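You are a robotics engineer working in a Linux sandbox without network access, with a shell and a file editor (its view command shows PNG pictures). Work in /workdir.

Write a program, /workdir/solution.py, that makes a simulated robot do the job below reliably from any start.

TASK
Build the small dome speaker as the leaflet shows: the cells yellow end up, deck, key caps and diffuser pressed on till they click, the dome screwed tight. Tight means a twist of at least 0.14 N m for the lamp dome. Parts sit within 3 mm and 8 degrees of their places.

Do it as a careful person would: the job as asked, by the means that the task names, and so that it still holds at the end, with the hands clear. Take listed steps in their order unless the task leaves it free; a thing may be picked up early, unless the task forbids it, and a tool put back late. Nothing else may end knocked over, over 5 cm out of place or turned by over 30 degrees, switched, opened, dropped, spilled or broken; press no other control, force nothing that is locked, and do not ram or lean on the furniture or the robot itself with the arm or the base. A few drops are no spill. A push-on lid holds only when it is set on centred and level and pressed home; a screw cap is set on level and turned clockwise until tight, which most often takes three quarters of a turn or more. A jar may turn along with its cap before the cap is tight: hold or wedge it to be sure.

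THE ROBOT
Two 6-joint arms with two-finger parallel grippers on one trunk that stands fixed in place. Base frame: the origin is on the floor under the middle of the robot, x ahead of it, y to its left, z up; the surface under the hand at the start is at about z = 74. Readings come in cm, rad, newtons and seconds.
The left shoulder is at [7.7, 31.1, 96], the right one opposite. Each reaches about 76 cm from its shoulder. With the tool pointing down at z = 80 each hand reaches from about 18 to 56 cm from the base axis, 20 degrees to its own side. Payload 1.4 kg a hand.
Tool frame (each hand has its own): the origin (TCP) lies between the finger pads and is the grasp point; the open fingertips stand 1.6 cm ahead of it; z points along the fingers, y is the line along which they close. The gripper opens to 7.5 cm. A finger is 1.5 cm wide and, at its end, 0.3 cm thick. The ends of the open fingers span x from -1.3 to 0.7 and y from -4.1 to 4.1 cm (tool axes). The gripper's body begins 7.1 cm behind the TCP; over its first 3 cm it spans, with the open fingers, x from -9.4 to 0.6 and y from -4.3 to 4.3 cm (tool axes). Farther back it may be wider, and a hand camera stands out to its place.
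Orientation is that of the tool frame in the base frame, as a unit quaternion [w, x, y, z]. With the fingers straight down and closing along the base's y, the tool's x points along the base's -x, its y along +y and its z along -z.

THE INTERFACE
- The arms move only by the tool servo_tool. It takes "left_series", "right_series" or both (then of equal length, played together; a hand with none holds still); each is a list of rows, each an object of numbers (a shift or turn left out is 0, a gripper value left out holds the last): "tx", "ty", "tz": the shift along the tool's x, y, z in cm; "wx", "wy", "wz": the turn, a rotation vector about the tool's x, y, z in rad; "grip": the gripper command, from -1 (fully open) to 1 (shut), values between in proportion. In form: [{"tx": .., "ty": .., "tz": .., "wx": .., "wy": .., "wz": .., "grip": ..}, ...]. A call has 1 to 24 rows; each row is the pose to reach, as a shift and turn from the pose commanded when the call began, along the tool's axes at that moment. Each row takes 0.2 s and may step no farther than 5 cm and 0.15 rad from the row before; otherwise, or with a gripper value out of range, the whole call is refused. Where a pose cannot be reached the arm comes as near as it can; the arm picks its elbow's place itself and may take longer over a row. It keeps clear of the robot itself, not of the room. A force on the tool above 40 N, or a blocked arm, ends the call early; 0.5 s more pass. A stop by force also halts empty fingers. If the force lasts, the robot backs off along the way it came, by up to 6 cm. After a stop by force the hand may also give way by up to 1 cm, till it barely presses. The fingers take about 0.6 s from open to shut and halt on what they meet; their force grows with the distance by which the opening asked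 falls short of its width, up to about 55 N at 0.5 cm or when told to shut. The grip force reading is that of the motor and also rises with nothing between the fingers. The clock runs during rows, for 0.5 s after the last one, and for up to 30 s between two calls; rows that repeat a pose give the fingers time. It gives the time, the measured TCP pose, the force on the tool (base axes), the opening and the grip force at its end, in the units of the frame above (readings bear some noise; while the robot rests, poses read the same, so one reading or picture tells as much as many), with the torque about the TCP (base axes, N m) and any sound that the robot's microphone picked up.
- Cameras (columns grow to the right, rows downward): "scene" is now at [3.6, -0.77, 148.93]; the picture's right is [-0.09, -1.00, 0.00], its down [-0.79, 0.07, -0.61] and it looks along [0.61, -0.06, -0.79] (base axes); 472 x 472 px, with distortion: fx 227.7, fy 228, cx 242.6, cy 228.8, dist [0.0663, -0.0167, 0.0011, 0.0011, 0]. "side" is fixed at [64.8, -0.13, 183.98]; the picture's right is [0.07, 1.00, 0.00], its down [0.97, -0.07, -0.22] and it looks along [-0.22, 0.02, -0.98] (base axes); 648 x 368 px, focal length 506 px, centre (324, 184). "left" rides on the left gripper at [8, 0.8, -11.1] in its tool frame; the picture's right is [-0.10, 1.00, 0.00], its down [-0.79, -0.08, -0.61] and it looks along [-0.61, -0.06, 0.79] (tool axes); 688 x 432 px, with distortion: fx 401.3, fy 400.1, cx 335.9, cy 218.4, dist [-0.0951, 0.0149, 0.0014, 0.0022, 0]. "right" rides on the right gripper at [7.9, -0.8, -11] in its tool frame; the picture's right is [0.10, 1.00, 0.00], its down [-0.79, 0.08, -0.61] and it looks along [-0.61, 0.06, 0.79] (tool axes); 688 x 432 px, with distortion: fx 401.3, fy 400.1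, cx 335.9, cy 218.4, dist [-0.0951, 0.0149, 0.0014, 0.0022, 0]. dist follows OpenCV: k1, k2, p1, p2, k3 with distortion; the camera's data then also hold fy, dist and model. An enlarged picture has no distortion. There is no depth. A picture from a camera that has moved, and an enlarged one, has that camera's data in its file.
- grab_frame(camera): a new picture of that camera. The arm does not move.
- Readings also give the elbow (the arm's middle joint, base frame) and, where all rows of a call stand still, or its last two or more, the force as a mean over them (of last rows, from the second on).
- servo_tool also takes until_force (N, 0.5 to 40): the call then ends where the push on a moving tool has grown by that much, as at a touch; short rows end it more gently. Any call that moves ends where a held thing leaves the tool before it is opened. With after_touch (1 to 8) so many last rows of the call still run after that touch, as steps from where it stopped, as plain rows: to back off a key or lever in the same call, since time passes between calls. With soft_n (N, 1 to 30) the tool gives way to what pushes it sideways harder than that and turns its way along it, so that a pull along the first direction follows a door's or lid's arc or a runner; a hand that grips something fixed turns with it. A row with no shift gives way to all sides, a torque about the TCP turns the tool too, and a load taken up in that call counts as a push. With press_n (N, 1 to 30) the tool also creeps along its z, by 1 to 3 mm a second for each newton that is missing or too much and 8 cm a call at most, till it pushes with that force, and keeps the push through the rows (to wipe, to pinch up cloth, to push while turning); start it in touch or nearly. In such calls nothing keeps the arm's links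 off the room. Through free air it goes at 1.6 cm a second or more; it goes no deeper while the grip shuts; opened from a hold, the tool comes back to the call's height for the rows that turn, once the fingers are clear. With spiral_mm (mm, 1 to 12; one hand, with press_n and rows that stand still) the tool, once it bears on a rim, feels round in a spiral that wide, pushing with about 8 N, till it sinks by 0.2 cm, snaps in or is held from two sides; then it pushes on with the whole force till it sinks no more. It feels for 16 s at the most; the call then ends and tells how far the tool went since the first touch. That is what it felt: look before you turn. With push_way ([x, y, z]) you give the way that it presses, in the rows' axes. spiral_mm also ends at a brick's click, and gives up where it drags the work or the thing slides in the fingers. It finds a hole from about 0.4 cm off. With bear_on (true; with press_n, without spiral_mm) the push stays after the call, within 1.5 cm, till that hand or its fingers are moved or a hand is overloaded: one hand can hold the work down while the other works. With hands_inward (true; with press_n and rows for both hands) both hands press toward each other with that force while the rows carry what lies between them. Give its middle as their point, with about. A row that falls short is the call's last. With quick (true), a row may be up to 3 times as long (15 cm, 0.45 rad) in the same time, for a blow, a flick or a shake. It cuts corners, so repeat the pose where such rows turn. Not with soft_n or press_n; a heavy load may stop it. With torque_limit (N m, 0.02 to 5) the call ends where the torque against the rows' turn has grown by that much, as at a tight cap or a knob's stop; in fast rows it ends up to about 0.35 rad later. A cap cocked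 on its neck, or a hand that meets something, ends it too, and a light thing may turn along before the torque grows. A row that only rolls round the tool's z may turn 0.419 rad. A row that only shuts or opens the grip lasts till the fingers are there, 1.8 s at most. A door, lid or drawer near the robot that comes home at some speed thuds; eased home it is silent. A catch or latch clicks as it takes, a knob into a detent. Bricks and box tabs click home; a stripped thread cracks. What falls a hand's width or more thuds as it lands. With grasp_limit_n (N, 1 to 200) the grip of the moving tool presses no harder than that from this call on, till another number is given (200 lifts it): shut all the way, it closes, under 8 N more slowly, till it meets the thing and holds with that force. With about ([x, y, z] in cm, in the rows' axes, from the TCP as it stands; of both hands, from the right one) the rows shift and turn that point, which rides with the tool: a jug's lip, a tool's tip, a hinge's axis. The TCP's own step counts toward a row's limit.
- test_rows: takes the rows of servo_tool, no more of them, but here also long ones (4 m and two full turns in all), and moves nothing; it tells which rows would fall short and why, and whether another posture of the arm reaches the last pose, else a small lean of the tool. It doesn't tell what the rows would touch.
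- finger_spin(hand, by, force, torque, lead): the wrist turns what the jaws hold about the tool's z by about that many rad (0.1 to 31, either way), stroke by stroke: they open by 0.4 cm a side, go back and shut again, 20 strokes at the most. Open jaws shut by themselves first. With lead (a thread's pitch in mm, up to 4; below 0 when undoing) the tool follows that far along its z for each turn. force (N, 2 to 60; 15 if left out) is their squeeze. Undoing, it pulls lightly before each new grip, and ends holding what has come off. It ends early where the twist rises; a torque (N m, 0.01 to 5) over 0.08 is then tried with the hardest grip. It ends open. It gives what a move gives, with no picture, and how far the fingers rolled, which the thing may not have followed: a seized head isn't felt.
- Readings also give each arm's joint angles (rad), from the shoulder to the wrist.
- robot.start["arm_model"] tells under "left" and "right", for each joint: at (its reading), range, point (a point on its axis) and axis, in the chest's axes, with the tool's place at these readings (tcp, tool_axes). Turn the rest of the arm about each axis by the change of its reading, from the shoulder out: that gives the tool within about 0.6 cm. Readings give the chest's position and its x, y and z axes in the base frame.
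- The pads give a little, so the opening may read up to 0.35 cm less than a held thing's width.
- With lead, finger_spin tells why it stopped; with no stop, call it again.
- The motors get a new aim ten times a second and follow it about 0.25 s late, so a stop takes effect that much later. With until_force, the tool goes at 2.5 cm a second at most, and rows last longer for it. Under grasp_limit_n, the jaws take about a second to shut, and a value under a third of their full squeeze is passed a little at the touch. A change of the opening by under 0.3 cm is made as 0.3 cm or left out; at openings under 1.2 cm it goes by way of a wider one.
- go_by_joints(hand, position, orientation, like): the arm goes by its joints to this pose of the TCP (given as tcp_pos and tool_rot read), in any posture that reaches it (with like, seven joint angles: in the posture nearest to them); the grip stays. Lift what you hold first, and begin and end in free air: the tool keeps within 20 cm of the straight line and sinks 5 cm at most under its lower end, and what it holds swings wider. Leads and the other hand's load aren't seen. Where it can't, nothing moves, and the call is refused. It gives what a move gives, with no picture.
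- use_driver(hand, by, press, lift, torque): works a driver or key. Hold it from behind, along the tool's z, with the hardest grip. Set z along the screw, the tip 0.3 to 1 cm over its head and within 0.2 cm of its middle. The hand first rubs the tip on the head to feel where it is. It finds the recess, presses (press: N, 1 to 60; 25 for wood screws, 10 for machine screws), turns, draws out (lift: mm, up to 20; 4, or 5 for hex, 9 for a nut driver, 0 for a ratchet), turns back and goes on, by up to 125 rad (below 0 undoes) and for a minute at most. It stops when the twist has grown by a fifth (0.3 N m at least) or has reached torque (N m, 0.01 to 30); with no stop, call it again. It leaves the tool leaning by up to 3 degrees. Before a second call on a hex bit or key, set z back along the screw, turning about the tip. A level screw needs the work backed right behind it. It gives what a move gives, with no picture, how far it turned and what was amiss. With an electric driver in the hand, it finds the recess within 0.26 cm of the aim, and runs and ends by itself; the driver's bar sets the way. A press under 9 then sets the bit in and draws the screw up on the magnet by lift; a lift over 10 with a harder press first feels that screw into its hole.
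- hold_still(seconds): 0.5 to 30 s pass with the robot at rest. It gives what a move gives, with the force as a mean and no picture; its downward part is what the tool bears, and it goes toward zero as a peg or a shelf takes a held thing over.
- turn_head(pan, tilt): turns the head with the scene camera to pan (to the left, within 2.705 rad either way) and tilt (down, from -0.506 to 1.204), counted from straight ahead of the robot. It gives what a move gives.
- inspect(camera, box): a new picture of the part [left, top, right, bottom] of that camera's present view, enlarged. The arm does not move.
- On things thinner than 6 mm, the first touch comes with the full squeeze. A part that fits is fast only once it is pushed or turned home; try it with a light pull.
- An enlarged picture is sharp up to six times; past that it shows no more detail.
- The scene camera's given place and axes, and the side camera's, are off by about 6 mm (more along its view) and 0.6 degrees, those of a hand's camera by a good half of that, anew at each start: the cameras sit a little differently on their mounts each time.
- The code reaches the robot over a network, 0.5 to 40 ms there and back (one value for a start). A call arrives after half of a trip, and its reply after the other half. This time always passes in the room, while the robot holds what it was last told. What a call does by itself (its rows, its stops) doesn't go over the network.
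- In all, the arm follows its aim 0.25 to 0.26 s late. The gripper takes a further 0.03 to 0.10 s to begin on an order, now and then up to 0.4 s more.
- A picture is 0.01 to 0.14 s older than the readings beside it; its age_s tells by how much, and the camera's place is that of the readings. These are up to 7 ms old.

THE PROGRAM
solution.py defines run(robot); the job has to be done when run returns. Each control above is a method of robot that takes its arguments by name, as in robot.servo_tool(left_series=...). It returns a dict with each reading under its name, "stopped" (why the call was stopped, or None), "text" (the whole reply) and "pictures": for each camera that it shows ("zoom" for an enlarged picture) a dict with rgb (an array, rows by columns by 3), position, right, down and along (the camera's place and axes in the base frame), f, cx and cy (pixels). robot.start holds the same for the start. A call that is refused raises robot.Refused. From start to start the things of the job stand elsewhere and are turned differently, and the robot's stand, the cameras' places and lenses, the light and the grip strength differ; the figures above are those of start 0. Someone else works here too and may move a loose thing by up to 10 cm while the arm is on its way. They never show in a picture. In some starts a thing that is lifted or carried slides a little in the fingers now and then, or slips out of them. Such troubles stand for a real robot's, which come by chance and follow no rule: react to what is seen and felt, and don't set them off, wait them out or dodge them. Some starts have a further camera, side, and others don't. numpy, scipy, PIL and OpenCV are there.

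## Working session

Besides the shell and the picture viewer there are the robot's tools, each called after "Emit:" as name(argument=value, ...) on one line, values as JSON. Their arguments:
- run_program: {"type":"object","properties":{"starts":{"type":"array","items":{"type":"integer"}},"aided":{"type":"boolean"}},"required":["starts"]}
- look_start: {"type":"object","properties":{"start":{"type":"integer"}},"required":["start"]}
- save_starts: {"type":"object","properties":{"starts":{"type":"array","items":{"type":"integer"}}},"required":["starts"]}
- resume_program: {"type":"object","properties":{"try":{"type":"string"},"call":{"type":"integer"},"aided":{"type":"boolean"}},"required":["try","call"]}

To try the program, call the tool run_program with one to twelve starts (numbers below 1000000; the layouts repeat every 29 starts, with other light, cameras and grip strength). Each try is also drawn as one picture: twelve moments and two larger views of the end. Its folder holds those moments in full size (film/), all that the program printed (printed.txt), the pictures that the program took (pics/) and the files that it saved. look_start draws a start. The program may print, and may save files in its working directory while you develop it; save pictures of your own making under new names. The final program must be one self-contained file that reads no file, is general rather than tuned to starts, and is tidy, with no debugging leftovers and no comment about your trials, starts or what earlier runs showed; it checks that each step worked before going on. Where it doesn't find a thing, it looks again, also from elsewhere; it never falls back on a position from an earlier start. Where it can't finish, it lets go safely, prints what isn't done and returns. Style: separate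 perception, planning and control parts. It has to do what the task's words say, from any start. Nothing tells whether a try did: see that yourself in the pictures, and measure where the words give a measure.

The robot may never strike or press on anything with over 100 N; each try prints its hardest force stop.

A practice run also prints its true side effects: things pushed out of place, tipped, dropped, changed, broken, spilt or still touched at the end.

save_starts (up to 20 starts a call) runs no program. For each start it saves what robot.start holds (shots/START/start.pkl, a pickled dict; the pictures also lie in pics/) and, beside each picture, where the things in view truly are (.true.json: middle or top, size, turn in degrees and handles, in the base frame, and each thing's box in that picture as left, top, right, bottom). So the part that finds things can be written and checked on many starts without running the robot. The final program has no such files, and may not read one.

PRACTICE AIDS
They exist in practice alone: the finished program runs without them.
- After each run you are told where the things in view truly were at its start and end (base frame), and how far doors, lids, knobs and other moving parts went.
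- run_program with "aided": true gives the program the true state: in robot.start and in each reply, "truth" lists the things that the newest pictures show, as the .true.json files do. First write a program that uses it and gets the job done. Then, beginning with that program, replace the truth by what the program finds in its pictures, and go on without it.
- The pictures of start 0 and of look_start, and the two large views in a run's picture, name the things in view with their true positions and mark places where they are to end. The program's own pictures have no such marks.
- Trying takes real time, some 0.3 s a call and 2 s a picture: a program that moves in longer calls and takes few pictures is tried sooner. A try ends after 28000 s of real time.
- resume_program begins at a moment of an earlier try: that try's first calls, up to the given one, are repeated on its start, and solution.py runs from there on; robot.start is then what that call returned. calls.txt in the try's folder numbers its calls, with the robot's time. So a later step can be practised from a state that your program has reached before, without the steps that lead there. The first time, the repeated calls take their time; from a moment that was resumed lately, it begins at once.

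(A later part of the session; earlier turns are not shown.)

```bash
cd /workdir; cat src/50_build.py
```

```text
# ======================================================================
# The assembly
# ======================================================================

PARKING = {"left": pose((25, 45, 98), hand_rotation(0.6, 0)), "right": pose((24, -48, 98), hand_rotation(-0.7, 0))}
SEARCH_ORDER = ("board", "foot", "grille", "driver", "deck", "dome", "cell", "spacer", "red key cap",
                "yellow key cap", "diffuser")
GRIP_FORCE = 200
TIGHT, TIGHT_ENOUGH = 0.30, 0.22      # N m as read: 0.14 and room for the friction of the thread and the wrist
ATTEMPTS, STROKES = 12, 9


class Assembly:
    def __init__(self, robot):
        self.world = World(robot)
        self.arms = {side: Arm(self.world, side) for side in PARKING}
        self.foot = self.world.foot

    def other(self, arm):
        return next(each for each in self.arms.values() if each is not arm)

    def arm_for(self, part):
        """The nearer arm, unless the part has been beyond it."""
        return min(self.arms.values(), key=lambda arm: np.hypot(*(part.middle()[:2] - arm.hand.kinematics.base))
                   + 30 * part.beyond.count(arm.hand))

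    def guides(self):
        """The parts of the speaker that show where the next part has to go, the topmost first."""
        done = {each.name: each for each in self.world.parts if each.done}
        names = (("deck", "grille") if "deck" in done else ("grille", "driver", "foot") if "grille" in done
                 else ("driver", "board", "foot"))
        return [done[name] for name in names if name in done]

    # ---- finding things

    def park(self):
        for side, arm in self.arms.items():
            arm.travel(PARKING[side])

    def survey(self):
        """Checks with the head camera where the speaker and the loose parts are; returns those that had gone."""
        world = self.world
        self.park()
        views = world.head_views()
        loose = [part for part in world.parts if not part.done and not isinstance(part.parent, Hand)]
        parts = [world.speaker()] * self.foot.done + sorted(loose, key=lambda part: SEARCH_ORDER.index(part.name))
        gone = [part for part in parts if not (part.is_known() and world.is_still_there(part, views))]
        for part in gone:
            part.lose()
        for part in gone:
            world.find(part, views)
        return gone

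    def search(self, part):
        """Looks over the table for a part with the hands' cameras."""
        world = self.world
        for arm in self.arms.values():
            side = np.sign(arm.hand.kinematics.base[1])
            for x, y in ((32, 8), (50, 10), (50, 30), (50, 48), (32, 32)) * (not world.held_by(arm.hand)):
                view = plan_view(world, arm.hand, np.array([x, side * y, TABLE]), 38, 0.0, 15 * DEG)
                if view is not None:
                    arm.travel(view, FULL_GAP)
                    if world.find(part, [world.overview(arm.hand)], least_promise=0.35):
                        return
            arm.travel(PARKING[arm.hand.side])
        raise Trouble(f"the {part.name} is nowhere to be seen")

    def examine(self, arm, part, turn=0.0, tilt=20 * DEG, gap=None):
        """Looks at a part from nearby."""
        world, hand = self.world, arm.hand
        distance = np.clip(4.4 * np.hypot(part.shape.radius, part.shape.height / 2), 19, 31)
        view = plan_view(world, hand, part.middle(), distance, turn, tilt)
        if view is None:
            part.beyond.append(hand)
            raise Trouble(f"the {part.name} cannot be seen from nearby")
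        arm.travel(view, gap)
        if not hand.has_seen_fingers:
            world.look_at_fingers(hand)
        is_there = not part.has_fallen or world.look_how_it_rests(hand, part)
        if not (is_there and world.look(hand, part, match_any_heading)):
            part.false_leads.append(part.middle())
            part.lose()
            raise Trouble(f"the {part.name} is not where it was")
        part.has_fallen = part.lean > 0

    def calibrate(self, arm):
        """Looks at the foot from several sides, which shows how far the joints lie from their readings."""
        for turn, tilt in ((0, 35), (35, 20), (-35, 20)):
            self.examine(arm, self.foot, turn * DEG, tilt * DEG)

    def watch(self, arm):
        """Sets a hand where its camera has the speaker in view, out of the other hand's way."""
        side = 1 if arm.hand.side == "right" else -1
        middle = apply(self.foot.pose(), (0, 0, 8))
        for heading, distance in product((65, 75, 55, 85), (40, 36, 44)):
            tool = view_pose(middle, hand_rotation(side * heading * DEG, 40 * DEG), distance, 20 * DEG)
            if strain(arm.hand, tool) < 3:
                if np.linalg.norm(difference(arm.hand.pose(), tool)[:3]) > 3:
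                    arm.travel(tool, FULL_GAP)
                return

    # ---- taking and setting down

    def grasp(self, arm, part, grip):
        """Brings the open jaws down around a part, looking on the way, and shuts them."""
        world, hand, expected = self.world, arm.hand, part.middle()
        width, depth = part.width(grip), part.depth(part.pose() @ grip)
        arm.travel(shifted(part.pose() @ grip, (0, 0, depth + 1.3)), opening(width, TAKE_SPARE))
        for height in (depth + 0.1, 0):
            if not world.look(hand, part) or np.linalg.norm(part.middle() - expected) > 1.2:
                raise Trouble(f"the {part.name} is not under the hand")
            arm.steer(part.pose() @ grip, FINGERTIP)
            if arm.lower(part.pose() @ grip, FINGERTIP, height) > height + 0.2:
                part.misses.append(heading_of(hand.pose()))
                raise Trouble(f"the fingers were held up over the {part.name}")
        arm.clamp(GRIP_FORCE)
        if not self.holds(hand, width) or hand.gap > width + 0.07:
            part.misses.append(heading_of(hand.pose()))
            raise Trouble(f"the jaws did not shut on the {part.name}")

    def take(self, arm, part, transfer):
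        if transfer is None:
            part.beyond.append(arm.hand)
            raise Trouble(f"the {part.name} is out of reach")
        self.grasp(arm, part, transfer.grip)
        self.world.hold(part, arm.hand, transfer.grip)
        arm.rise(2.0)
        self.check_hold(arm.hand, part)
        self.world.look(arm.hand, part)

    @staticmethod
    def holds(hand, width):
        return hand.gap > max(width - 0.45, 0.15)

    def check_hold(self, hand, part):
        if not self.holds(hand, part.width()):
            part.lose()
            raise Trouble(f"the {part.name} slipped out of the fingers")

    def let_go(self, arm, part):
        arm.ease()
        arm.set_gap(opening(part.width(), LEAVE_SPARE))

    def set_down(self, arm, part, place):
        """Sets the part in a hand down on the table."""
        world, hand = self.world, arm.hand
        arm.travel(shifted(place @ inverse(part.local()), (0, 0, 2.2)))
        self.check_hold(hand, part)
        part.doubt(0.1, 0.02, 0.1, 0.01, 0.04, 0.01)
        world.look(hand, part)
        arm.lower(place @ inverse(part.local()), part.local()[:3, 3], -1.0)
        rest = part.shape.at_rest(part.pose(), world.level())
        self.let_go(arm, part)
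        world.rest(part, rest, 0.3, 0.05)
        part.misses.clear()
        arm.rise(min(part.depth(hand.pose()), 3) + 1.5)
        world.look(hand, part)

    def move(self, arm, part, transfer):
        self.take(arm, part, transfer)
        self.set_down(arm, part, transfer.goal)

    def stand_up(self, arm, part):
        """Brings a fallen part to a free spot and there stands it up, a quarter turn at a time."""
        transfer = plan_clearing(self.world, arm.hand, part)
        for _ in range(5):
            self.move(arm, part, transfer)
            self.examine(arm, part)
            if not part.has_fallen:
                return
            transfer = plan_righting(self.world, arm.hand, part) or plan_clearing(self.world, arm.hand, part)
        raise Trouble(f"the {part.name} does not stay standing")

    def bring_foot(self, foot):
        """Sets the foot down where both hands can work on it."""
        arm = self.arm_for(foot)
        self.calibrate(arm)
        self.move(arm, foot, plan_transfer(self.world, arm.hand, foot, sites(self.world)))
        self.watch(arm)
        self.calibrate(self.other(arm))

    # ---- fitting

    def align(self, arm, part):
        """Looks at a part and the speaker with both hands' cameras; tells whether the part was seen."""
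        world, guides = self.world, self.guides()
        hands = arm.hand, self.other(arm).hand
        views = [world.picture_of(hand, [part, guides[0]]) for hand in hands]

        def sightings(parts, wide):
            return [world.sight(hand.camera, view, each, wide=wide) for each in parts for hand, view in zip(hands, views)]

        if sum(sightings(guides, False)) <= 0 and sum(sightings(guides, True)) <= 0:
            self.foot.lose()
            raise Trouble("the speaker is not where it was")
        world.sight_fingers(hands[1].camera, views[1], hands[0])
        return max(sightings([part], True)) > 0

    def insert(self, arm, part, planned):
        """Brings the part in a hand down on its seat, with the tool about as planned."""
        world, hand, design = self.world, arm.hand, part.design

        def goal():
            seat = world.seat(part)
            if not design.keyed:
                seat = seat @ upright(0, 0, 0, yaw_of(inverse(seat) @ planned @ part.local()))
            return seat @ inverse(part.local())

        headroom, expected = world.headroom(part), world.seat(part)
        final = [design.entry + 0.5, design.entry - 0.35]
        stages = [headroom + 0.5, *final] if headroom > design.entry + 1 else final
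        arm.travel(shifted(goal(), (0, 0, headroom + 1.8)))
        self.check_hold(hand, part)
        for _ in range(4):
            part.doubt(0.1, 0.02, 0.1, 0.01, 0.04, 0.01)
            for height in stages:
                self.align(arm, part)
                if np.linalg.norm((world.seat(part) - expected)[:3, 3]) > 2:
                    raise Trouble("the speaker has been moved")
                arm.steer(goal(), part.local()[:3, 3])
                left = arm.lower(goal(), part.local()[:3, 3], height)
                self.check_hold(hand, part)
                if left > height + 0.15:
                    break
            else:
                left = arm.lower(goal(), part.local()[:3, 3], -0.6, gain=0.3)
                if left < design.proud + 0.2:
                    return
            arm.ease()
            arm.rise(max(design.entry - left, 0) + 1.0)
            stages = [left + 0.5, *final] if left > final[0] else final
            self.foot.doubt(0.1, 0.1, 0, 0, 0, 0.02)
        raise Trouble(f"the {part.name} does not go on")

    def fit(self, part):
        world, design = self.world, part.design
        arm = self.arm_for(part)
        self.watch(self.other(arm))
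        self.examine(arm, part, gap=opening(design.width, TAKE_SPARE))
        if part.has_fallen:
            self.stand_up(arm, part)
        transfer = plan_transfer(world, arm.hand, part, seats(world, part))
        if transfer is None:
            self.move(arm, part, plan_transfer(world, arm.hand, part, free_spots(world, arm.hand, part, 0.0)))
            part.beyond.append(arm.hand)
            raise Trouble(f"the {part.name} has to be gripped anew")
        self.take(arm, part, transfer)
        arm.heard = ""
        self.insert(arm, part, transfer.goal @ transfer.grip)
        if design.clicks and not arm.press(part.local()[:3, 3], range(4, 31, 3), lambda: "snap" in arm.heard):
            raise Trouble(f"the {part.name} does not click")
        place = part.pose()
        self.let_go(arm, part)
        world.settle(part, place)
        arm.rise(design.entry + 2.5)
        seen = self.align(arm, part)
        if not design.clicks and not (seen and part.is_seated(design.proud)):
            raise Trouble(f"the {part.name} does not sit in its place")

    def tighten(self, dome):
        """Screws the dome down stroke by stroke. Pushing on it keeps the speaker from turning along."""
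        world = self.world
        arm = self.arm_for(dome)
        self.watch(self.other(arm))
        push, most_push = 20, 26
        for _ in range(STROKES):
            grip, sweep = plan_stroke(world, arm.hand, dome)
            if sweep < 20 * DEG:
                dome.beyond.append(arm.hand)
                raise Trouble("the dome is out of reach")
            self.grasp(arm, dome, grip)
            heading = yaw_of(self.foot.pose())
            twist = arm.twist(dome.middle(), sweep, push, TIGHT)
            arm.set_gap(FULL_GAP)
            arm.rise(dome.depth(arm.hand.pose()) + 1.5)
            self.foot.doubt(0.3, 0.3, 0, 0, 0, 0.1)
            dome.doubt(0, 0, 0.2, 0, 0, 0)
            world.look(self.other(arm).hand, world.speaker(), match_any_heading)
            if not self.align(arm, dome):
                raise Trouble("the dome is not on the deck")
            turned_along = abs(wrap(yaw_of(self.foot.pose()) - heading)) > 20 * DEG
            if dome.is_seated() and twist >= (TIGHT_ENOUGH if turned_along and push == most_push else TIGHT):
                return
            if turned_along:
                push = most_push
        raise Trouble("the dome does not get tight")

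    # ---- the whole job

    def relax(self):
        """Ends all pushing, and opens the jaws that carry no part."""
        for arm in self.arms.values():
            arm.ease()
            part = self.world.held_by(arm.hand)
            if part and not self.holds(arm.hand, part.width()):
                part.lose()
            if arm.hand.gripping and not self.world.held_by(arm.hand):
                arm.set_gap(min(arm.hand.gap + 1.0, FULL_GAP))

    def free_hands(self):
        """Sets down what the hands carry."""
        for arm in self.arms.values():
            if part := self.world.held_by(arm.hand):
                place = plan_spot(self.world, arm.hand, part)
                if place is None:
                    raise Trouble(f"there is no room for the {part.name}")
                self.set_down(arm, part, place)

    def recover(self, part):
        """Looks anew where the speaker and a part are, and empties the hands."""
        self.relax()
        speaker = self.world.speaker()
        if speaker in self.survey():
            if not speaker.is_known():
                self.search(speaker)
            arm = self.arm_for(speaker)
            self.examine(self.other(arm) if self.world.held_by(arm.hand) else arm, speaker)
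            self.park()
        self.free_hands()
        if not part.is_known():
            part.has_fallen |= part.design.topples > 0
            self.search(part)

    def attempt(self, step, part):
        """Tries a step till it works, looking anew after each failure. Returns the last trouble, or None."""
        last = None
        for _ in range(ATTEMPTS):
            try:
                if last or not part.is_known():
                    self.recover(part)
                step(part)
                part.done = True
                return None
            except (Trouble, np.linalg.LinAlgError, cv2.error) as trouble:
                last = trouble
        return last

    def withdraw(self):
        """Leaves the hands empty and clear of everything."""
        for action in (self.relax, self.free_hands) * 2 + (self.park,):
            try:
                action()
            except Trouble as trouble:
                print(f"While withdrawing, {trouble}.")

    def build(self):
        foot, *parts = self.world.parts
        steps = [("set the foot in reach", self.bring_foot, foot)]
        steps += [(f"fit the {part.name}", self.fit, part) for part in parts]
        steps += [("screw the dome tight", self.tighten, parts[-1])]
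        while steps and not (trouble := self.attempt(*steps[0][1:])):
            steps.pop(0)
        self.withdraw()
        if steps:
            print(f"Stopped because {trouble}. Not done: {', '.join(name for name, _, _ in steps)}.")
        else:
            print("The speaker is built.")


def run(robot):
    Assembly(robot).build()
```

```bash
cd /workdir; cat dev/tail.py dev/faults.py dev/f1.py dev/ed.py; cat dev/smoke.py; cat dev/done.py
```

```text
# ---------------- development hooks ----------------
import pickle, time, traceback, os
np.set_printoptions(precision=2, suppress=True, linewidth=200)
NAMES={'speaker foot':'foot','battery cell':'cell','circuit board':'board','spacer sleeve':'spacer','speaker driver':'driver','grille sleeve':'grille','lamp deck':'deck','power key cap':'red key cap','light key cap':'yellow key cap','light diffuser':'diffuser','lamp dome':'dome'}
class DBG: calls=0; truth=[]; pics=0; t0=time.time(); clock=0; last=None; world=None; overlay={}; all=[]; verbose=True
def say(*a):
    with open('log.txt','a') as f: print('[%d %.0fs]'%(DBG.calls,DBG.clock),*a,file=f)
def _ti(s,*a):
    Exception.__init__(s,*a); say('TROUBLE',*a); print(DBG.calls,*a)
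Trouble.__init__=_ti
_SU=Belief.surprise
def _su(s,*a):
    r=_SU(s,*a)
    for m in DBG.all[::-1]+[DBG.last]:
        if m.frame is a[2]: m.surprise=r; break
    return r
Belief.surprise=_su
class Spy:
    def __init__(s,robot): s._r=robot; s.start=robot.start; s.Refused=robot.Refused
    def __getattr__(s,n):
        f=getattr(s._r,n)
        def g(**k):
            r=f(**k); DBG.calls+=1; DBG.clock=r.get('clock',DBG.clock)
            if n in('inspect','grab_frame'): DBG.truth=r.get('truth',[]); DBG.pics+=1
            else:
                extra=[l for l in r['text'].split('\n') if l.strip() and not l.startswith(('clock','left_','right_','chest','head pan','left joints','right joints','stops so far'))]
                if extra: say('TEXT',n,' | '.join(extra)[:300])
            return r
        return g
def _truth_of(part):
    ts=[t for t in DBG.truth if NAMES.get(t['name'])==part.name]
    if not ts: return None
    return min(ts,key=lambda t:np.linalg.norm(np.array(t['centre'])-part.middle()))
_M=Match.__init__
def _mi(s,*a,**k): _M(s,*a,**k); s.guess=a[2]; DBG.last=s; DBG.all.append(s)
Match.__init__=_mi
def _draw(view,m,ok):
    key=id(view)
    if key not in DBG.overlay:
        DBG.overlay={key:(view,DBG.calls,(255*(view.rgb/255.)**0.6).astype(np.uint8))}|dict(list(DBG.overlay.items())[:2])
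    _,n,im=DBG.overlay[key]
    o=Outline(view,m.shape,m.frame,m.others)
    if o.count:
        for p in o.place(m.frame)[0]: cv2.circle(im,tuple(np.round(p*16).astype(int)),12,(0,255,0) if ok else (255,0,0),-1,cv2.LINE_AA,4)
    cv2.imwrite('ov_%04d_%d.jpg'%(n,view.serial),im[::-1,::-1,::-1],[1,88])
_V=View.__init__
def _vi(s,p): _V(s,p); s.serial=DBG.pics
View.__init__=_vi
_S=World.sight
def _side(camera): return camera.parent.side[0] if camera.parent else 'h'
def _sight(s,camera,view,part,*a,**k):
    guess=s.belief.predict(camera,part)[0]; DBG.all=[]; r=_S(s,camera,view,part,*a,**k); ok=r>0
    ms=[m for m in DBG.all if hasattr(m,'surprise')] or DBG.all; m=ms[-1]
    if r==0: return r
    t=_truth_of(part); d=difference(guess,m.frame)
    say('  sight p%d'%view.serial,_side(camera),part.name,('OK2' if len(DBG.all)==2 or len(ms)==2 else 'OK') if ok else 'NO','sc %.2f n %.0f col %.2f sur %s'%(m.score,m.samples,m.colour_score(),'/'.join('%.0f'%getattr(x,'surprise',-1) for x in ms)),'d',d[:3],(d[3:]/DEG).round(1),
        *(('err',part.middle()-t['centre'],'yaw %.1f'%(wrap(yaw_of(part.pose())-t['yaw']*DEG)/DEG) if part.design.keyed else '','lean %.1f/%s'%(lean_of(part.pose())/DEG,t['tilt'])) if t else ()))
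    _draw(view,m,ok); return r
World.sight=_sight
_F=World.sight_fingers
def _sf(s,camera,view,owner):
    ok=_F(s,camera,view,owner); m=DBG.last; d=difference(m.guess,m.frame)
    if m.samples: say('  fingers p%d'%view.serial,_side(camera),owner.side[0],'OK' if ok else 'NO','sc %.2f n %.0f sur %.0f'%(m.score,m.samples,getattr(m,'surprise',-1)),'d',d[:3],(d[3:]/DEG).round(1)); _draw(view,m,ok)
    return ok
World.sight_fingers=_sf
def _wrap(cls,name,show):
    f=getattr(cls,name)
    def g(s,*a,**k):
        r=f(s,*a,**k); show(s,r,*a,**k); return r
    setattr(cls,name,g)
def _ht(tool): return '%s h%.0f t%.0f'%(tool[:3,3],np.degrees(np.arctan2(-tool[0,1],tool[1,1])),np.degrees(np.arcsin(-tool[2,0])))
_wrap(World,'find',lambda s,r,part,*a,**k: say('find',part.name,r,part.middle(),'%.0f'%(yaw_of(part.pose())/DEG),part.pose()[:3,2],[(t['centre'],t['tilt']) for t in DBG.truth if NAMES.get(t['name'])==part.name] if part.has_fallen else ''))
_wrap(Arm,'travel',lambda s,r,goal,*a,**k: say('travel',s.hand.side[0],_ht(goal),'miss',(s.hand.pose()-goal)[:3,3],'gap',s.hand.gap))
_wrap(Arm,'lower',lambda s,r,goal,point,height,*a,**k: say('lower',s.hand.side[0],'to %.2f left %.2f'%(height,r),'miss',apply(s.hand.pose(),point)-apply(goal,point),difference(goal,s.hand.pose())[3:]/DEG,'F',s.hand.force))
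_wrap(World,'look_at_fingers',lambda s,r,h: say('mount',h.side,h.has_seen_fingers,'%.2f'%DBG.last.score,s.belief[h.camera][:3]))
_wrap(Arm,'clamp',lambda s,r,*a,**k: say('clamp gap',s.hand.gap))
_wrap(Arm,'twist',lambda s,r,axis,sweep,push,*a: say('twist %.2f sweep %.0f push'%(r,sweep/DEG),push))
def _step(name):
    f=getattr(Assembly,name)
    def g(s,part):
        say('STEP',name,part.name); f(s,part)
        say('DONE',part.name,difference(pose(part.design.seat),part.local()),[(t['name'],t['centre'],t['yaw']) for t in DBG.truth if NAMES.get(t['name']) in (part.name,'foot','deck')])
    setattr(Assembly,name,g)
for n in ('bring_foot','fit','tighten'): _step(n)
_P=Arm.play
def _play(s,commands,*a,**k):
    r=_P(s,commands,*a,**k)
    with open('steps.txt','a') as f: print(DBG.calls,s.hand.side[0],len(commands),'read',s.hand.reading[:3,3],'lag',(s.hand.reading-s.command)[:3,3],difference(s.command,s.hand.reading)[3:]/DEG,'F',s.hand.force,'T',s.hand.torque,'gap',s.hand.gap,file=f)
    return r
Arm.play=_play
_run=run
def run(robot):
    try: _run(Spy(robot))
    except Exception: say('EXC',traceback.format_exc()); print('EXC',traceback.format_exc()[-300:])
    say('end; pictures',DBG.pics,'cpu %.0f'%time.process_time(),'real %.0f'%(time.time()-DBG.t0))


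# ---------------- fault injection for practice ----------------
KEYS={115.06: 0, 105.12: 1, 105.64: 2, 111.72: 3, 98.09: 4, 118.68: 5, 71.48: 6, 81.43: 7, 76.71: 8, 115.29: 9, 108.58: 10, 71.95: 11, 79.74: 12, 70.75: 13, 104.64: 14, 76.1: 15, 71.1: 16, 78.11: 17, 69.61: 18, 110.13: 19}

FAULTS={}
def _key(robot):
    k=float(sum(robot.start['right_tcp_pos'])); return KEYS[min(KEYS,key=lambda x:abs(x-k))]
def _pop(kind,name):
    for f in DBG.faults:
        if f[0]==kind and f[1]==name: DBG.faults.remove(f); say('FAULT',f); print(DBG.calls,'FAULT',f); return f[2:]
def _shift(part,dx,dy,yaw):
    part.frame=shifted(turned_about(part.frame,part.frame[:3,3],yaw*DEG),(dx,dy,0))
_T=Assembly.take
def _take(s,arm,part,grip):
    _T(s,arm,part,grip)
    f=_pop('speaker',part.name)
    if f: _shift(s.foot,*f)
    f=_pop('slide',part.name)
    if f:
        piv=pose((0,0,1.0)); part.frame=pose((f[0],0,f[1]))@piv@pose((0,0,0),rot((0,f[2]*DEG,0)))@inverse(piv)@part.frame
    f=_pop('drop',part.name)
    if f:
        if f[0]:
            t=shifted(arm.hand.pose(),f[:3])
            if len(f)>3: t[:3,:3]=t[:3,:3]@rot((0,-f[3]*DEG,0))
            arm.travel(t)
        arm.set_gap(arm.hand.gap+1.2); arm.clamp(200)
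Assembly.take=_take
_PR=plan_righting
def plan_righting(world,hand,part):
    if _pop('flip',part.name) is not None:
        h=part.shape.height; world.rest(part,part.shape.at_rest(part.pose()@pose((0,0,h),rot((0,np.pi,0))),world.table.pose()[2,3]),0.1,0.03)
    r=_PR(world,hand,part); say('righting',part.name,r and (_ht(part.pose()@r.grip),_ht(r.goal@r.grip),lean_of(r.goal)/DEG)); return r
_PC=plan_clearing
def plan_clearing(world,hand,part):
    r=_PC(world,hand,part); say('clearing',part.name,part.pose()[:3,2],r and (_ht(part.pose()@r.grip),_ht(r.goal@r.grip),part.width(r.grip))); return r
_I=Assembly.insert
def _insert(s,arm,part,planned):
    f=_pop('over',part.name)
    if f:
        arm.travel(shifted(planned,(f[0],f[1],s.world.headroom(part)+1.8))); arm.set_gap(arm.hand.gap+1.2); arm.clamp(200); s.check_hold(arm.hand,part)
    _I(s,arm,part,planned)
Assembly.insert=_insert
_G=Assembly.grasp
def _grasp(s,arm,part,grip):
    if part.done and getattr(DBG,'strokes',0)==1:
        f=_pop('speaker','stroke')
        if f: _shift(s.foot,*f)
    DBG.strokes=getattr(DBG,'strokes',0)+part.done
    f=_pop('loose',part.name)
    if f: _shift(part,*f)
    _G(s,arm,part,grip)
Assembly.grasp=_grasp
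_SI=sites
def sites(world):
    f=_pop('site','')
    if f: DBG.site=f
    if not hasattr(DBG,'site'): return _SI(world)
    x,y,yaw=DBG.site
    return [(world.table.pose()@upright(x,y,0,(turn+yaw)*DEG),(turn/40)**2) for turn in range(-170,181,10)]
_run2=run
def run(robot):
    DBG.faults=list(FAULTS.get(_key(robot),[])); _run2(robot)
FAULTS.update({
 0:[('drop','cell',0.01,0,7),('drop','red key cap',-10,0,6)],
 2:[('drop','cell',-12,0,8,20),('drop','dome',0.01,0,8,30)],
 6:[('drop','cell',0.01,0,3,30),('drop','spacer',0.01,0,3,30),('drop','dome',-12,8,8)],
 13:[('over','cell',0.01,0),('over','red key cap',0.01,0)],
 5:[('drop','cell',0.01,0,8),('drop','diffuser',0.01,0,4,35)],
 9:[('drop','cell',-6,0,10,15),('flip','cell'),('drop','yellow key cap',0.01,0,9)],
 14:[('drop','spacer',-6,0,10,15),('drop','grille',-8,5,10,15)],
 15:[('drop','red key cap',-6,0,10,15),('drop','diffuser',-8,5,10,30)],
 16:[('drop','driver',-6,0,10,15),('drop','deck',-8,5,10,15),('drop','dome',-6,4,6,40)],
 17:[('drop','foot',-6,0,10),('drop','board',-6,0,10,15),('over','diffuser',0.01,0)],
 18:[('over','board',0.01,0),('over','driver',0.01,0),('over','grille',0.01,0),('over','deck',0.01,0),('over','dome',0.01,0)],
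 19:[('over','spacer',0.01,0),('over','yellow key cap',0.01,0)],
})
def sub(p,old,new):
    s=open(p).read()
    if s.count(old)!=1: print('!! FAILED',p,s.count(old),repr(old[:90])); return
    open(p,'w').write(s.replace(old,new))
def between(p,a,b):
    s=open(p).read(); i=s.index(a); return s[i:s.index(b,i)]
"""Runs the whole logic on a stand-in robot without pictures, to catch plain errors."""
exec(open('/workdir/dev/tk2.py').read())
import random
seed=int(sys.argv[1]); rnd=random.Random(seed); P=float(sys.argv[2]) if len(sys.argv)>2 else 0.0
W0=fake_world(seed%20); st=W0.robot.start
class R:
    class Refused(Exception): pass
    start=st
    def __init__(s):
        s.r=dict(st); s.cmd={k:h.reading for k,h in W0.hands.items()}; s.n=0; s.tq=0
    def servo_tool(s,left_series=None,right_series=None,**k):
        side='left' if left_series else 'right'; rows=left_series or right_series; s.n+=1
        row=rows[-1]; c=s.cmd[side]=nudged(s.cmd[side],np.array([row[x] for x in Arm.ROW]))
        h=A.world.hands[side]; j=h.kinematics.solve(c,h.joints); j=h.joints if j is None else j
        q=Rotation.from_matrix(c[:3,:3]).as_quat(); r=s.r
        r[side+'_tcp_pos']=c[:3,3].tolist(); r[side+'_tool_rot']=[q[3],*q[:3]]; r[side+'_joint angles']=[j[0],j[1],0,*j[2:]]
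        if 'grip' in row:
            if row['grip']==1.0: r[side+'_finger_gap']=CUR[0][0].width(CUR[0][1])-0.1; r[side+'_gripper_force']=50
            else: r[side+'_finger_gap']=(1-row['grip'])*3.75; r[side+'_gripper_force']=0
        r[side+'_torque']=[0,0,0.4*(rnd.random()<0.6)]
        return r|{'text':'snap' if rnd.random()<0.3 else '','stopped':None}
CUR=[None]
_g=Assembly.grasp
def g(s,arm,part,grip): CUR[0]=part,grip; _g(s,arm,part,grip)
Assembly.grasp=g
World.picture=lambda s,*a: None
World.head_views=lambda s: None
World.is_still_there=lambda s,p,v: rnd.random()>P
def sight(s,camera,view,part,matcher=Match,wide=True):
    s._scenery(camera,part); return -1 if getattr(s,'blind',0)>0 else 30
def pic(s,*a): s.blind=3 if rnd.random()<P/2 else getattr(s,'blind',0)-1
World.picture=pic
World.sight=sight
World.sight_fingers=lambda *a: True
World.look_at_fingers=lambda *a: None
World.overview=lambda *a: None
FALL=len(sys.argv)>3
def find(s,part,views,least_promise=0.22,near=None):
    if rnd.random()<2*P: return False
    w=part.whole()
    if w.frame[:3,3].any(): f=s.table.pose()@w.local() if abs(w.frame[2,3])<1 and w.frame[0,3]>10 else None
    else: f=None
    if f is None:
        o=W0.parts[s.parts.index(w)]
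        f=o.pose() if o.is_known() else upright(45,-20,74.4)
    if FALL and w.has_fallen and w.design.topples and not w.done and not getattr(w,'fell',0):
        w.fell=1; f=w.shape.resting((*W0.parts[s.parts.index(w)].middle()[:2],74.4),rnd.random()*6,rnd.choice(range(1,w.design.topples+1))*QUARTER); print('fell',w.name,lean_of(f))
    s.rest(w,f,0.1,0.01); return True
World.find=find
_l=Arm.lower
Arm.lower=lambda s,goal,point,height,**k: _l(s,goal,point,max(height,0),**k)
_t=Trouble.__init__
def ti(s,*a): _t(s,*a); print('  T',robot.n,*a)
Trouble.__init__=ti
_tk=Assembly.take
def tk(s,arm,part,tr):
    _tk(s,arm,part,tr)
    if FALL and part.design.topples and not getattr(part,'dropped',0):
        part.dropped=1; arm.set_gap(0.05); s.check_hold(arm.hand,part)
Assembly.take=tk
robot=R(); t0=time.time(); A=Assembly(robot); A.build(); print(robot.n,'%.0fs'%(time.time()-t0))
import re,sys,glob
import numpy as np
np.set_printoptions(precision=2,suppress=True,linewidth=200)
R={};L={}
for f in sorted(glob.glob(sys.argv[1])):
    step=None; last=None
    for l in open(f):
        m=re.search(r'STEP (\w+) (.*)',l)
        if m: step=m.group(1)+' '+m.group(2).strip()
        m=re.search(r'lower \w to -0.60 left (\S+)',l)
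        if m: L.setdefault(step,[]).append(float(m.group(1)))
        m=re.search(r'DONE (.*?) \[(.*?)\]',l)
        if m: R.setdefault(step,[]).append(np.array(m.group(2).split(),float))
for k,v in R.items():
    v=np.array(v)
    if k.startswith('bring'): continue
    l=np.array(L.get(k,[0]))
    print('%-20s n%2d xy max %.2f  z %.2f..%.2f lean max %.1f  left %.2f..%.2f n%d'%(k,len(v),np.hypot(v[:,0],v[:,1]).max(),v[:,2].min(),v[:,2].max(),np.degrees(np.hypot(v[:,3],v[:,4]).max()),l.min(),l.max(),len(l)))
```

```bash
cd /workdir; cat dev/mont.py | head -30; python3 dev/mont.py -c 2 -o /tmp/m.png runs/022_start14/ov_0767_156.jpg runs/022_start14/ov_0773_157.jpg; grep -n "" runs/022_start14/log.txt | sed -n '/^[0-9]*:\[7[4-9][0-9] /p' | cut -c1-220 | head -50
```

```text
import sys,glob
from PIL import Image, ImageDraw
def mont(fs,cols,out,scale=1.0,rot=False,gain=None):
    ims=[Image.open(f).convert('RGB') for f in fs]
    w=int(max(i.width for i in ims)*scale); h=int(max(i.height for i in ims)*scale)
    W=Image.new('RGB',(w*cols,h*((len(ims)+cols-1)//cols)))
    for k,(i,f) in enumerate(zip(ims,fs)):
        if rot: i=i.rotate(180)
        if gain: i=i.point(lambda v:int(255*(v/255)**gain))
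        i=i.resize((int(i.width*scale),int(i.height*scale)),Image.LANCZOS)
        ImageDraw.Draw(i).text((3,3),f.split('/')[-1],fill=(255,255,0))
        W.paste(i,((k%cols)*w,(k//cols)*h))
    W.save(out)
if __name__=='__main__':
    import argparse
    a=argparse.ArgumentParser(); a.add_argument('fs',nargs='+'); a.add_argument('-c',type=int,default=3); a.add_argument('-s',type=float,default=1); a.add_argument('-r',action='store_true'); a.add_argument('-g',type=float,default=None); a.add_argument('-o',default='/tmp/a.png')
    a=a.parse_args(); mont(a.fs,a.c,a.o,a.s,a.r,a.g)
426:[743 745s] lower r to 0.86 left 3.97 miss [-0.08  0.1   3.97] [-0.27  0.02  0.04] F [-4.3  3.2 16.9]
427:[743 745s] TROUBLE the fingers were held up over the red key cap
428:[748 753s] travel l [25. 45. 98.] h34 t-0 miss [ 0.02 -0.14 -0.11] gap 7.49
429:[750 757s] travel r [ 24. -48.  98.] h-40 t-0 miss [ 0.09  0.12 -1.07] gap 2.39
430:[757 757s]   sight p153 h speaker OK sc 0.67 n 292 col 0.74 sur 3 d [-0.03 -0.19  0.16] [-0.4 -0.1 -0.4]
431:[757 757s]   sight p154 h red key cap OK sc 0.78 n 23 col 0.61 sur 1 d [ 0.06 -0.02  0.03] [-0. -0.  0.] err [ 1.57  1.43 -0.32]  lean 0.1/0
432:[757 757s]   sight p151 h yellow key cap NO sc 0.59 n 21 col 0.68 sur -1/-1 d [-1.98  2.2  -0.02] [-0.  0. -0.] err [ 3.79 -0.91 -0.25]  lean 0.0/0
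433:[757 757s]   sight p151 h diffuser OK sc 0.54 n 14 col 0.87 sur 0 d [ 0.04 -0.04  0.  ] [-0.2 -0.1  0. ] err [ 2.22  1.47 -0.31]  lean 0.0/0
434:[757 757s] find dome True [ 47.75 -35.05  77.33] -0 [0. 0. 1.] 
435:[757 757s] find yellow key cap True [ 44.63 -32.76  74.65] -0 [-0.  0.  1.] 
436:[757 757s] STEP fit red key cap
437:[760 764s] travel l [22.03 20.18 98.68] h-65 t40 miss [ 0.05  0.26 -0.04] gap 7.49
438:[762 768s] travel r [ 42.73 -30.52  83.33] h-1 t20 miss [ 0.17 -0.42 -0.08] gap 2.39
439:[763 768s]   sight p155 r red key cap OK sc 0.76 n 76 col 0.71 sur 2 d [ 0.04 -0.05  0.01] [-0.   0.3 -0. ] err [ 1.58  1.41 -0.33]  lean 0.1/0
440:[766 775s] travel r [ 46.16 -30.69  77.97] h80 t-0 miss [ 0.09 -0.18  0.12] gap 2.39
441:[767 775s]   sight p156 r red key cap OK sc 0.69 n 39 col 0.29 sur 0 d [ 0.01 -0.01  0.03] [-0.1  0.2 -0. ] err [ 1.58  1.41 -0.33]  lean 0.1/0
442:[772 778s] lower r to 0.90 left 0.90 miss [0.02 0.07 0.9 ] [ 0.2  -0.07 -0.17] F [-0.2 -0.3  1. ]
443:[773 778s]   sight p157 r red key cap NO sc 0.46 n 36 col 0.13 sur -1/-1 d [ 0.02 -0.03  0.09] [-0.3 -0.2  0.2] err [ 1.58  1.41 -0.33]  lean 0.1/0
444:[773 778s] TROUBLE the red key cap is not under the hand
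445:[778 786s] travel l [25. 45. 98.] h34 t-0 miss [ 0.17 -0.31 -0.06] gap 7.49
446:[782 794s] travel r [ 24. -48.  98.] h-40 t-0 miss [ 0.31  0.1  -0.2 ] gap 2.39
447:[789 794s]   sight p163 h speaker OK sc 0.68 n 292 col 0.75 sur 2 d [-0.02 -0.15  0.13] [-0.4 -0.2 -0.2]
448:[789 794s]   sight p161 h dome OK sc 0.68 n 42 col 0.68 sur 0 d [-0.11  0.08  0.16] [ 0.   0.2 -0. ] err [ 1.84  1.46 -0.27]  lean 0.0/0
449:[789 794s]   sight p164 h red key cap OK sc 0.79 n 23 col 0.61 sur 1 d [ 0.04 -0.01  0.02] [-0. -0.  0.] err [ 1.59  1.42 -0.33]  lean 0.1/0
450:[789 794s]   sight p161 h yellow key cap OK sc 0.78 n 21 col 0.66 sur 0 d [-0.   -0.   -0.02] [-0. -0.  0.] err [ 1.72  1.35 -0.25]  lean 0.0/0
451:[789 794s]   sight p161 h diffuser OK sc 0.55 n 14 col 0.87 sur 0 d [ 0.03 -0.04 -0.  ] [-0.2 -0.1  0. ] err [ 2.22  1.47 -0.31]  lean 0.0/0
452:[789 794s] STEP fit red key cap
453:[792 801s] travel l [22.02 20.17 98.68] h-65 t40 miss [0.15 0.22 0.06] gap 7.49
454:[794 804s] travel r [ 42.75 -30.53  83.32] h-1 t20 miss [ 0.07 -0.15  0.36] gap 2.39
455:[795 804s]   sight p165 r red key cap OK sc 0.75 n 76 col 0.68 sur 1 d [ 0.01 -0.05  0.01] [-0.   0.3 -0. ] err [ 1.59  1.41 -0.33]  lean 0.1/0
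456:[798 812s] travel r [ 46.17 -30.69  77.97] h80 t-0 miss [ 0.1  -0.13  0.26] gap 2.39
457:[799 812s]   sight p166 r red key cap OK sc 0.68 n 41 col 0.33 sur 0 d [-0.   -0.    0.03] [-0.2  0.3 -0. ] err [ 1.58  1.41 -0.33]  lean 0.1/0
```

View /tmp/m.png

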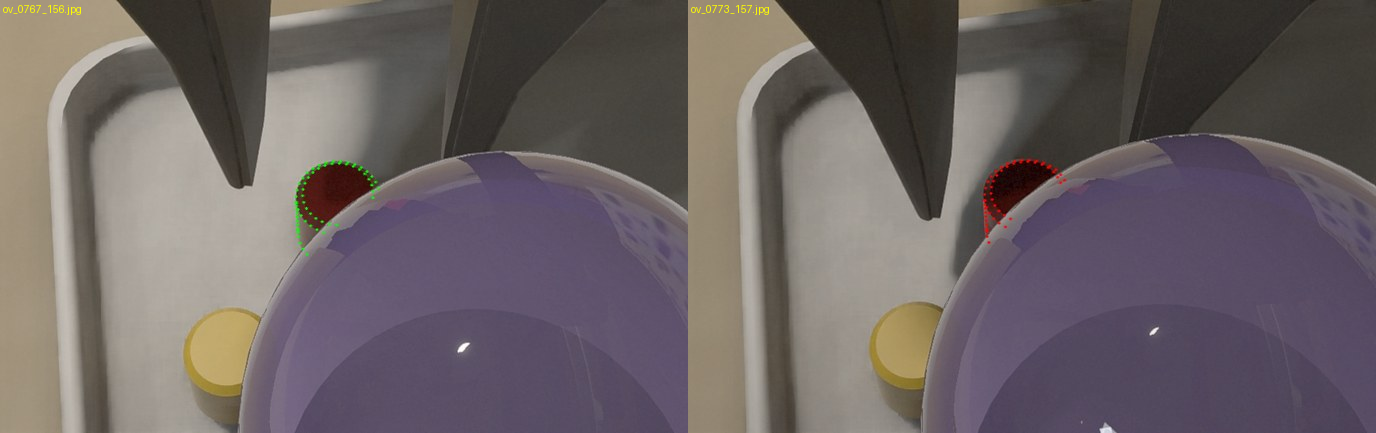

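```bash
cd /workdir; for s in 13 9 19; do echo "== $s"; grep -n -E "FAULT|TROUBLE|find |clearing|righting|TEXT" runs/022_start$s/log.txt | awk '/FAULT/{f=1} f' | cut -c1-230 | head -24; done
```

```text
== 13
54:[104 128s] FAULT ('over', 'cell', 0.01, 0)
56:[109 136s] TEXT servo_tool heard: thud
58:[110 137s] TROUBLE the cell slipped out of the fingers
73:[125 150s] find cell True [24.27  9.06 75.31] -59 [ 0.52 -0.85 -0.01] [([44.7, 12.7, 76.1], 0), ([25.8, 9.0, 74.9], 90)]
77:[134 166s] find cell True [24.08  8.94 75.16] -58 [ 0.52 -0.84 -0.12] [([44.7, 12.7, 76.1], 0), ([25.8, 9.0, 74.9], 90)]
79:[135 166s] clearing cell [ 0.52 -0.84 -0.15] None
80:[135 166s] TROUBLE the cell is out of reach
99:[160 204s] find cell True [23.98  9.63 74.92] -58 [ 0.53 -0.85 -0.03] [([44.7, 12.7, 76.1], 0), ([25.8, 9.0, 74.9], 90)]
101:[161 204s] clearing cell [ 0.53 -0.85 -0.03] None
102:[161 204s] TROUBLE the cell is out of reach
121:[186 240s] find cell True [24.02  8.99 75.27] -59 [ 0.52 -0.85 -0.11] [([44.7, 12.7, 76.1], 0), ([25.8, 9.0, 74.9], 90)]
123:[187 240s] clearing cell [ 0.51 -0.85 -0.15] None
124:[187 240s] TROUBLE the cell is out of reach
143:[212 276s] find cell True [24.01  9.52 74.92] -58 [ 0.53 -0.85 -0.03] [([44.7, 12.7, 76.1], 0), ([25.8, 9.0, 74.9], 90)]
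145:[213 276s] clearing cell [ 0.53 -0.85 -0.03] None
146:[213 276s] TROUBLE the cell is out of reach
165:[238 311s] find cell True [24.07  8.92 75.09] -58 [ 0.52 -0.85 -0.11] [([44.7, 12.7, 76.1], 0), ([25.8, 9.0, 74.9], 90)]
167:[239 311s] clearing cell [ 0.51 -0.85 -0.15] None
168:[239 311s] TROUBLE the cell is out of reach
187:[264 346s] find cell True [23.94  9.5  74.87] -58 [ 0.53 -0.85 -0.03] [([44.7, 12.7, 76.1], 0), ([25.8, 9.0, 74.9], 90)]
189:[265 346s] clearing cell [ 0.53 -0.85 -0.03] None
190:[265 346s] TROUBLE the cell is out of reach
209:[290 383s] find cell True [23.98  9.02 75.28] -59 [ 0.51 -0.85 -0.12] [([44.7, 12.7, 76.1], 0), ([25.8, 9.0, 74.9], 90)]
211:[291 383s] clearing cell [ 0.51 -0.85 -0.15] None
== 9
54:[104 130s] FAULT ('drop', 'cell', -6, 0, 10, 15)
56:[108 135s] TEXT servo_tool heard: thud
59:[113 144s] TROUBLE the cell slipped out of the fingers
74:[131 162s] find cell True [42.74 28.75 75.12] -6 [ 0.99 -0.1  -0.04] [([43.4, 26.9, 75.3], 90), ([51.5, 15.7, 76.1], 0)]
75:[131 162s] find cell True [51.22 17.82 76.08] 0 [-0. -0.  1.] 
76:[131 162s] find spacer True [43.97 30.81 75.16] 0 [-0.  0.  1.] 
80:[138 177s] find cell True [42.65 28.66 75.25] -7 [ 0.99 -0.12 -0.03] [([43.4, 26.9, 75.3], 90), ([51.5, 15.7, 76.1], 0)]
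82:[139 177s] clearing cell [ 0.99 -0.13 -0.04] ('[42.57 28.85 76.36] h83 t-10', '[29.18 19.97 76.04] h-23 t-10', np.float64(3.45))
95:[180 222s] find cell True [29.37 19.75 74.37] -114 [-0.41 -0.91 -0.01] [([29.8, 18.8, 74.9], 90), ([51.5, 15.7, 76.1], 0)]
97:[181 222s] FAULT ('flip', 'cell')
98:[181 222s] righting cell ('[29.58 20.51 76.03] h66 t-39', '[28.9  20.86 76.85] h-83 t46', 5.458222179722192)
111:[219 270s] find cell True [29.36 19.7  75.97] -49 [ 0. -0. -1.] [([30.2, 18.4, 75.7], 180), ([51.5, 15.7, 76.1], 0)]
113:[220 270s] righting cell ('[30.12 19.72 76.88] h-0 t-39', '[28.69 19.29 76.27] h67 t40', 100.91644435944434)
119:[236 290s] TROUBLE the fingers were held up over the cell
138:[258 314s] find cell True [29.55 19.58 76.06] -96 [ 0. -0. -1.] [([30.2, 18.4, 75.7], 180), ([51.5, 15.7, 76.1], 0)]
140:[259 314s] clearing cell [ 0. -0. -1.] ('[29.54 19.59 76.98] h-90 t0', '[29.   20.   76.85] h-23 t-0', 1.75)
153:[296 354s] find cell True [29.   20.15 76.11] -18 [ 0. -0. -1.] [([29.6, 18.9, 75.7], 180), ([51.5, 15.7, 76.1], 0)]
155:[297 354s] righting cell ('[29.72 20.16 77.07] h0 t-39', '[28.69 19.29 76.39] h67 t40', 100.91644435944434)
161:[313 374s] TROUBLE the fingers were held up over the cell
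180:[335 398s] find cell True [28.95 20.08 76.1 ] -33 [ 0. -0. -1.] [([29.6, 18.9, 75.7], 180), ([51.5, 15.7, 76.1], 0)]
182:[336 398s] clearing cell [ 0. -0. -1.] ('[28.94 20.09 77.01] h-90 t-0', '[29.   20.   76.88] h-23 t-0', 1.75)
195:[375 438s] find cell True [29.38 19.91 76.09] -33 [ 0. -0. -1.] []
197:[376 438s] righting cell ('[30.16 19.9  77.01] h-0 t-39', '[28.69 19.28 76.37] h67 t40', 100.91644435944434)
203:[393 458s] TROUBLE the fingers were held up over the cell
== 19
156:[280 278s] FAULT ('over', 'spacer', 0.01, 0)
159:[286 284s] TROUBLE the spacer slipped out of the fingers
171:[301 297s] find spacer False [-0.17  0.    1.08] 20 [-0.07  0.   -1.  ] [([44.7, 23.7, 75.2], 0), ([29.7, 2.8, 80.5], 0)]
173:[305 305s] find spacer False [-0.17  0.    1.08] 20 [-0.07  0.   -1.  ] [([44.7, 23.7, 75.2], 0), ([29.7, 2.8, 80.5], 0)]
175:[308 308s] find spacer False [-0.17  0.    1.08] 20 [-0.07  0.   -1.  ] [([44.7, 23.7, 75.2], 0), ([29.7, 2.8, 80.5], 0)]
177:[311 310s] find spacer False [-0.17  0.    1.08] 20 [-0.07  0.   -1.  ] [([44.7, 23.7, 75.2], 0), ([29.7, 2.8, 80.5], 0)]
179:[315 314s] find spacer False [-0.17  0.    1.08] 20 [-0.07  0.   -1.  ] [([44.7, 23.7, 75.2], 0), ([29.7, 2.8, 80.5], 0)]
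181:[318 318s] find spacer False [-0.17  0.    1.08] 20 [-0.07  0.   -1.  ] [([44.7, 23.7, 75.2], 0), ([29.7, 2.8, 80.5], 0)]
184:[324 328s] find spacer False [-0.17  0.    1.08] 20 [-0.07  0.   -1.  ] [([44.7, 23.7, 75.2], 0), ([29.7, 2.8, 80.5], 0)]
186:[327 331s] find spacer True [30.12  9.32 74.66] 0 [1. 0. 0.] [([44.7, 23.7, 75.2], 0), ([29.7, 2.8, 80.5], 0)]
190:[335 343s] find spacer False [30.12  9.32 74.66] 0 [1. 0. 0.] [([44.7, 23.7, 75.2], 0), ([29.7, 2.8, 80.5], 0)]
191:[335 343s] TROUBLE the spacer is not where it was
203:[350 360s] find spacer False [30.11  9.32  0.8 ] 0 [1. 0. 0.] [([44.7, 23.7, 75.2], 0), ([29.7, 2.8, 80.5], 0)]
205:[355 368s] find spacer False [30.11  9.32  0.8 ] 0 [1. 0. 0.] [([44.7, 23.7, 75.2], 0), ([29.7, 2.8, 80.5], 0)]
207:[358 372s] find spacer False [30.11  9.32  0.8 ] 0 [1. 0. 0.] [([44.7, 23.7, 75.2], 0), ([29.7, 2.8, 80.5], 0)]
209:[362 375s] find spacer False [30.11  9.32  0.8 ] 0 [1. 0. 0.] [([44.7, 23.7, 75.2], 0), ([29.7, 2.8, 80.5], 0)]
211:[366 379s] find spacer False [30.11  9.32  0.8 ] 0 [1. 0. 0.] [([44.7, 23.7, 75.2], 0), ([29.7, 2.8, 80.5], 0)]
213:[370 384s] find spacer False [30.11  9.32  0.8 ] 0 [1. 0. 0.] [([44.7, 23.7, 75.2], 0), ([29.7, 2.8, 80.5], 0)]
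216:[375 393s] find spacer False [30.11  9.32  0.8 ] 0 [1. 0. 0.] [([44.7, 23.7, 75.2], 0), ([29.7, 2.8, 80.5], 0)]
218:[378 396s] find spacer True [30.08  9.74 74.71] 0 [1.   0.01 0.01] [([44.7, 23.7, 75.2], 0), ([29.7, 2.8, 80.5], 0)]
222:[385 408s] find spacer False [30.08  9.74 74.71] 0 [1.   0.01 0.01] [([44.7, 23.7, 75.2], 0), ([29.7, 2.8, 80.5], 0)]
223:[385 408s] TROUBLE the spacer is not where it was
235:[400 424s] find spacer False [30.08  9.74  0.85] 0 [1.   0.01 0.01] [([44.7, 23.7, 75.2], 0), ([29.7, 2.8, 80.5], 0)]
237:[405 432s] find spacer False [30.08  9.74  0.85] 0 [1.   0.01 0.01] [([44.7, 23.7, 75.2], 0), ([29.7, 2.8, 80.5], 0)]
```

```bash
cd /workdir; cat dev/tk2.py; cat dev/plan4.py; cat dev/fall2.py
```

```text
import glob,pickle,os,sys,json,time
import numpy as np
np.set_printoptions(precision=2, suppress=True, linewidth=170)
for n in sorted(glob.glob('/workdir/src/*.py')): exec(compile(open(n).read(),n,'exec'),globals())
NAMES={'speaker foot':'foot','battery cell':'cell','circuit board':'board','spacer sleeve':'spacer','speaker driver':'driver','grille sleeve':'grille','lamp deck':'deck','power key cap':'red key cap','light key cap':'yellow key cap','light diffuser':'diffuser','lamp dome':'dome'}
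def tpose(t): return upright(t['centre'][0],t['centre'][1],t['foot_top_z'][0],t['yaw']*DEG)
class Fake:
    def __init__(s,st): s.start=st
def fake_world(s):
    st=pickle.load(open(f'/workdir/shots/{s}/start.pkl','rb')); W=World(Fake(st)); T={}
    for f in glob.glob(f'/workdir/shots/{s}/pics/*.true.json'):
        for t in json.load(open(f))['things']: T[(t['name'],tuple(t['centre']))]=t
    for t in T.values():
        p=[p for p in W.parts if p.name==NAMES.get(t['name']) and not p.parent]
        if p: W.rest(p[0],tpose(t),0.1,0.01)
    return W
def put(h,tool):
    j=h.joints_for(tool); h.move_to(h.kinematics.forward(j)[0],j)
def ht(tool): return round(np.degrees(np.arctan2(-tool[0,1],tool[1,1]))),round(np.degrees(np.arcsin(-tool[2,0])))
from PIL import Image
def load_pic(path):
    d=json.load(open(path[:-4]+'.json')); d['rgb']=np.array(Image.open(path).convert('RGB')); return d
exec(open('/workdir/dev/tk2.py').read())
rnd=np.random.default_rng(int(sys.argv[1]))
for i,lean in ((1,1),(1,2),(4,1),(9,1),(9,2),(11,1),(12,1)):
  for rep in range(2):
    W=fake_world(0); t0=time.time()
    for side,h in W.hands.items(): put(h,PARKING[side])
    W.rest(W.foot,upright(32,0,74,-1.5),0.1,0.01); W.foot.done=True
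    for p in W.parts[1:i]: W.settle(p,W.foot.pose()); p.done=True
    part=W.parts[i]; part.has_fallen=True
    while True:
        spot=np.array([rnd.uniform(25,60),rnd.uniform(-45,40),74.2])
        if all(np.hypot(*(o.middle()-spot)[:2])>o.shape.radius+part.shape.height/2+1 for o in W.known(but=[part])): break
    W.rest(part,part.shape.resting(spot,rnd.uniform(0,6.3),lean*QUARTER),0.1,0.01)
    h=min(W.hands.values(),key=lambda h:np.hypot(*(part.middle()[:2]-h.kinematics.base)))
    out=[]
    for plan in (plan_clearing,plan_righting,plan_righting):
        tr=plan(W,h,part)
        if tr is None: out.append('NONE'); break
        out.append('%s->%s lean %.0f w%.1f |'%(ht(part.pose()@tr.grip),ht(tr.goal@tr.grip),lean_of(tr.goal)/DEG,part.width(tr.grip)))
        W.rest(part,part.shape.at_rest(tr.goal,74.05),0.1,0.01)
        if not part.lean: break
    print(part.name[:6],lean,spot[:2].round(),h.side[0],*out,'%.0fs'%(time.time()-t0))
exec(open('/workdir/dev/tk2.py').read())
run,start,name=sys.argv[1],int(sys.argv[2]),sys.argv[3]
W=fake_world(start); part=[p for p in W.parts if p.name==name][0]; part.parent=None; part.has_fallen=True
out=[]
for call in sys.argv[4:]:
    ov=sorted(glob.glob(f'/workdir/runs/{run}_start{start}/pics/*_zoom.png'),key=lambda p:int(os.path.basename(p).split('_')[0]))[int(call)-2]
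    v=View(load_pic(ov)); cam=v.frame
    ray=cam[:3,:3]@v.rays(np.array([v.width/2,v.height/2])); spot=cam[:3,3]+ray*(75-cam[2,3])/ray[2]
    t0=time.time()
    ms=sorted(search_table([(v,cam)],part.shape,[(*spot[:2],74)],part.rests(),[]),key=lambda e:-e[0].merit())
    print(call,'%.1fs'%(time.time()-t0),v.focal)
    for m,pl in ms[:4]:
        print('  ',apply(pl,(0,0,part.shape.height/2)),'axis',pl[:3,2],'merit %.2f sc %.2f col %.2f n %.0f'%(m.merit(),m.score,m.colour_score(),m.samples))
    im=(255*(v.rgb/255.)**0.6).astype(np.uint8)
    if ms:
        m=ms[0][0]; o=Outline(v,m.shape,m.frame,m.others)
        for p in o.place(m.frame)[0]: cv2.circle(im,tuple(np.round(p*16).astype(int)),20,(0,255,0),-1,cv2.LINE_AA,4)
    out.append(cv2.resize(im[::-1,::-1],(516,324)))
while len(out)%3: out.append(out[0]*0)
Image.fromarray(np.vstack([np.hstack(out[i:i+3]) for i in range(0,len(out),3)])).save('/tmp/m.png')
```

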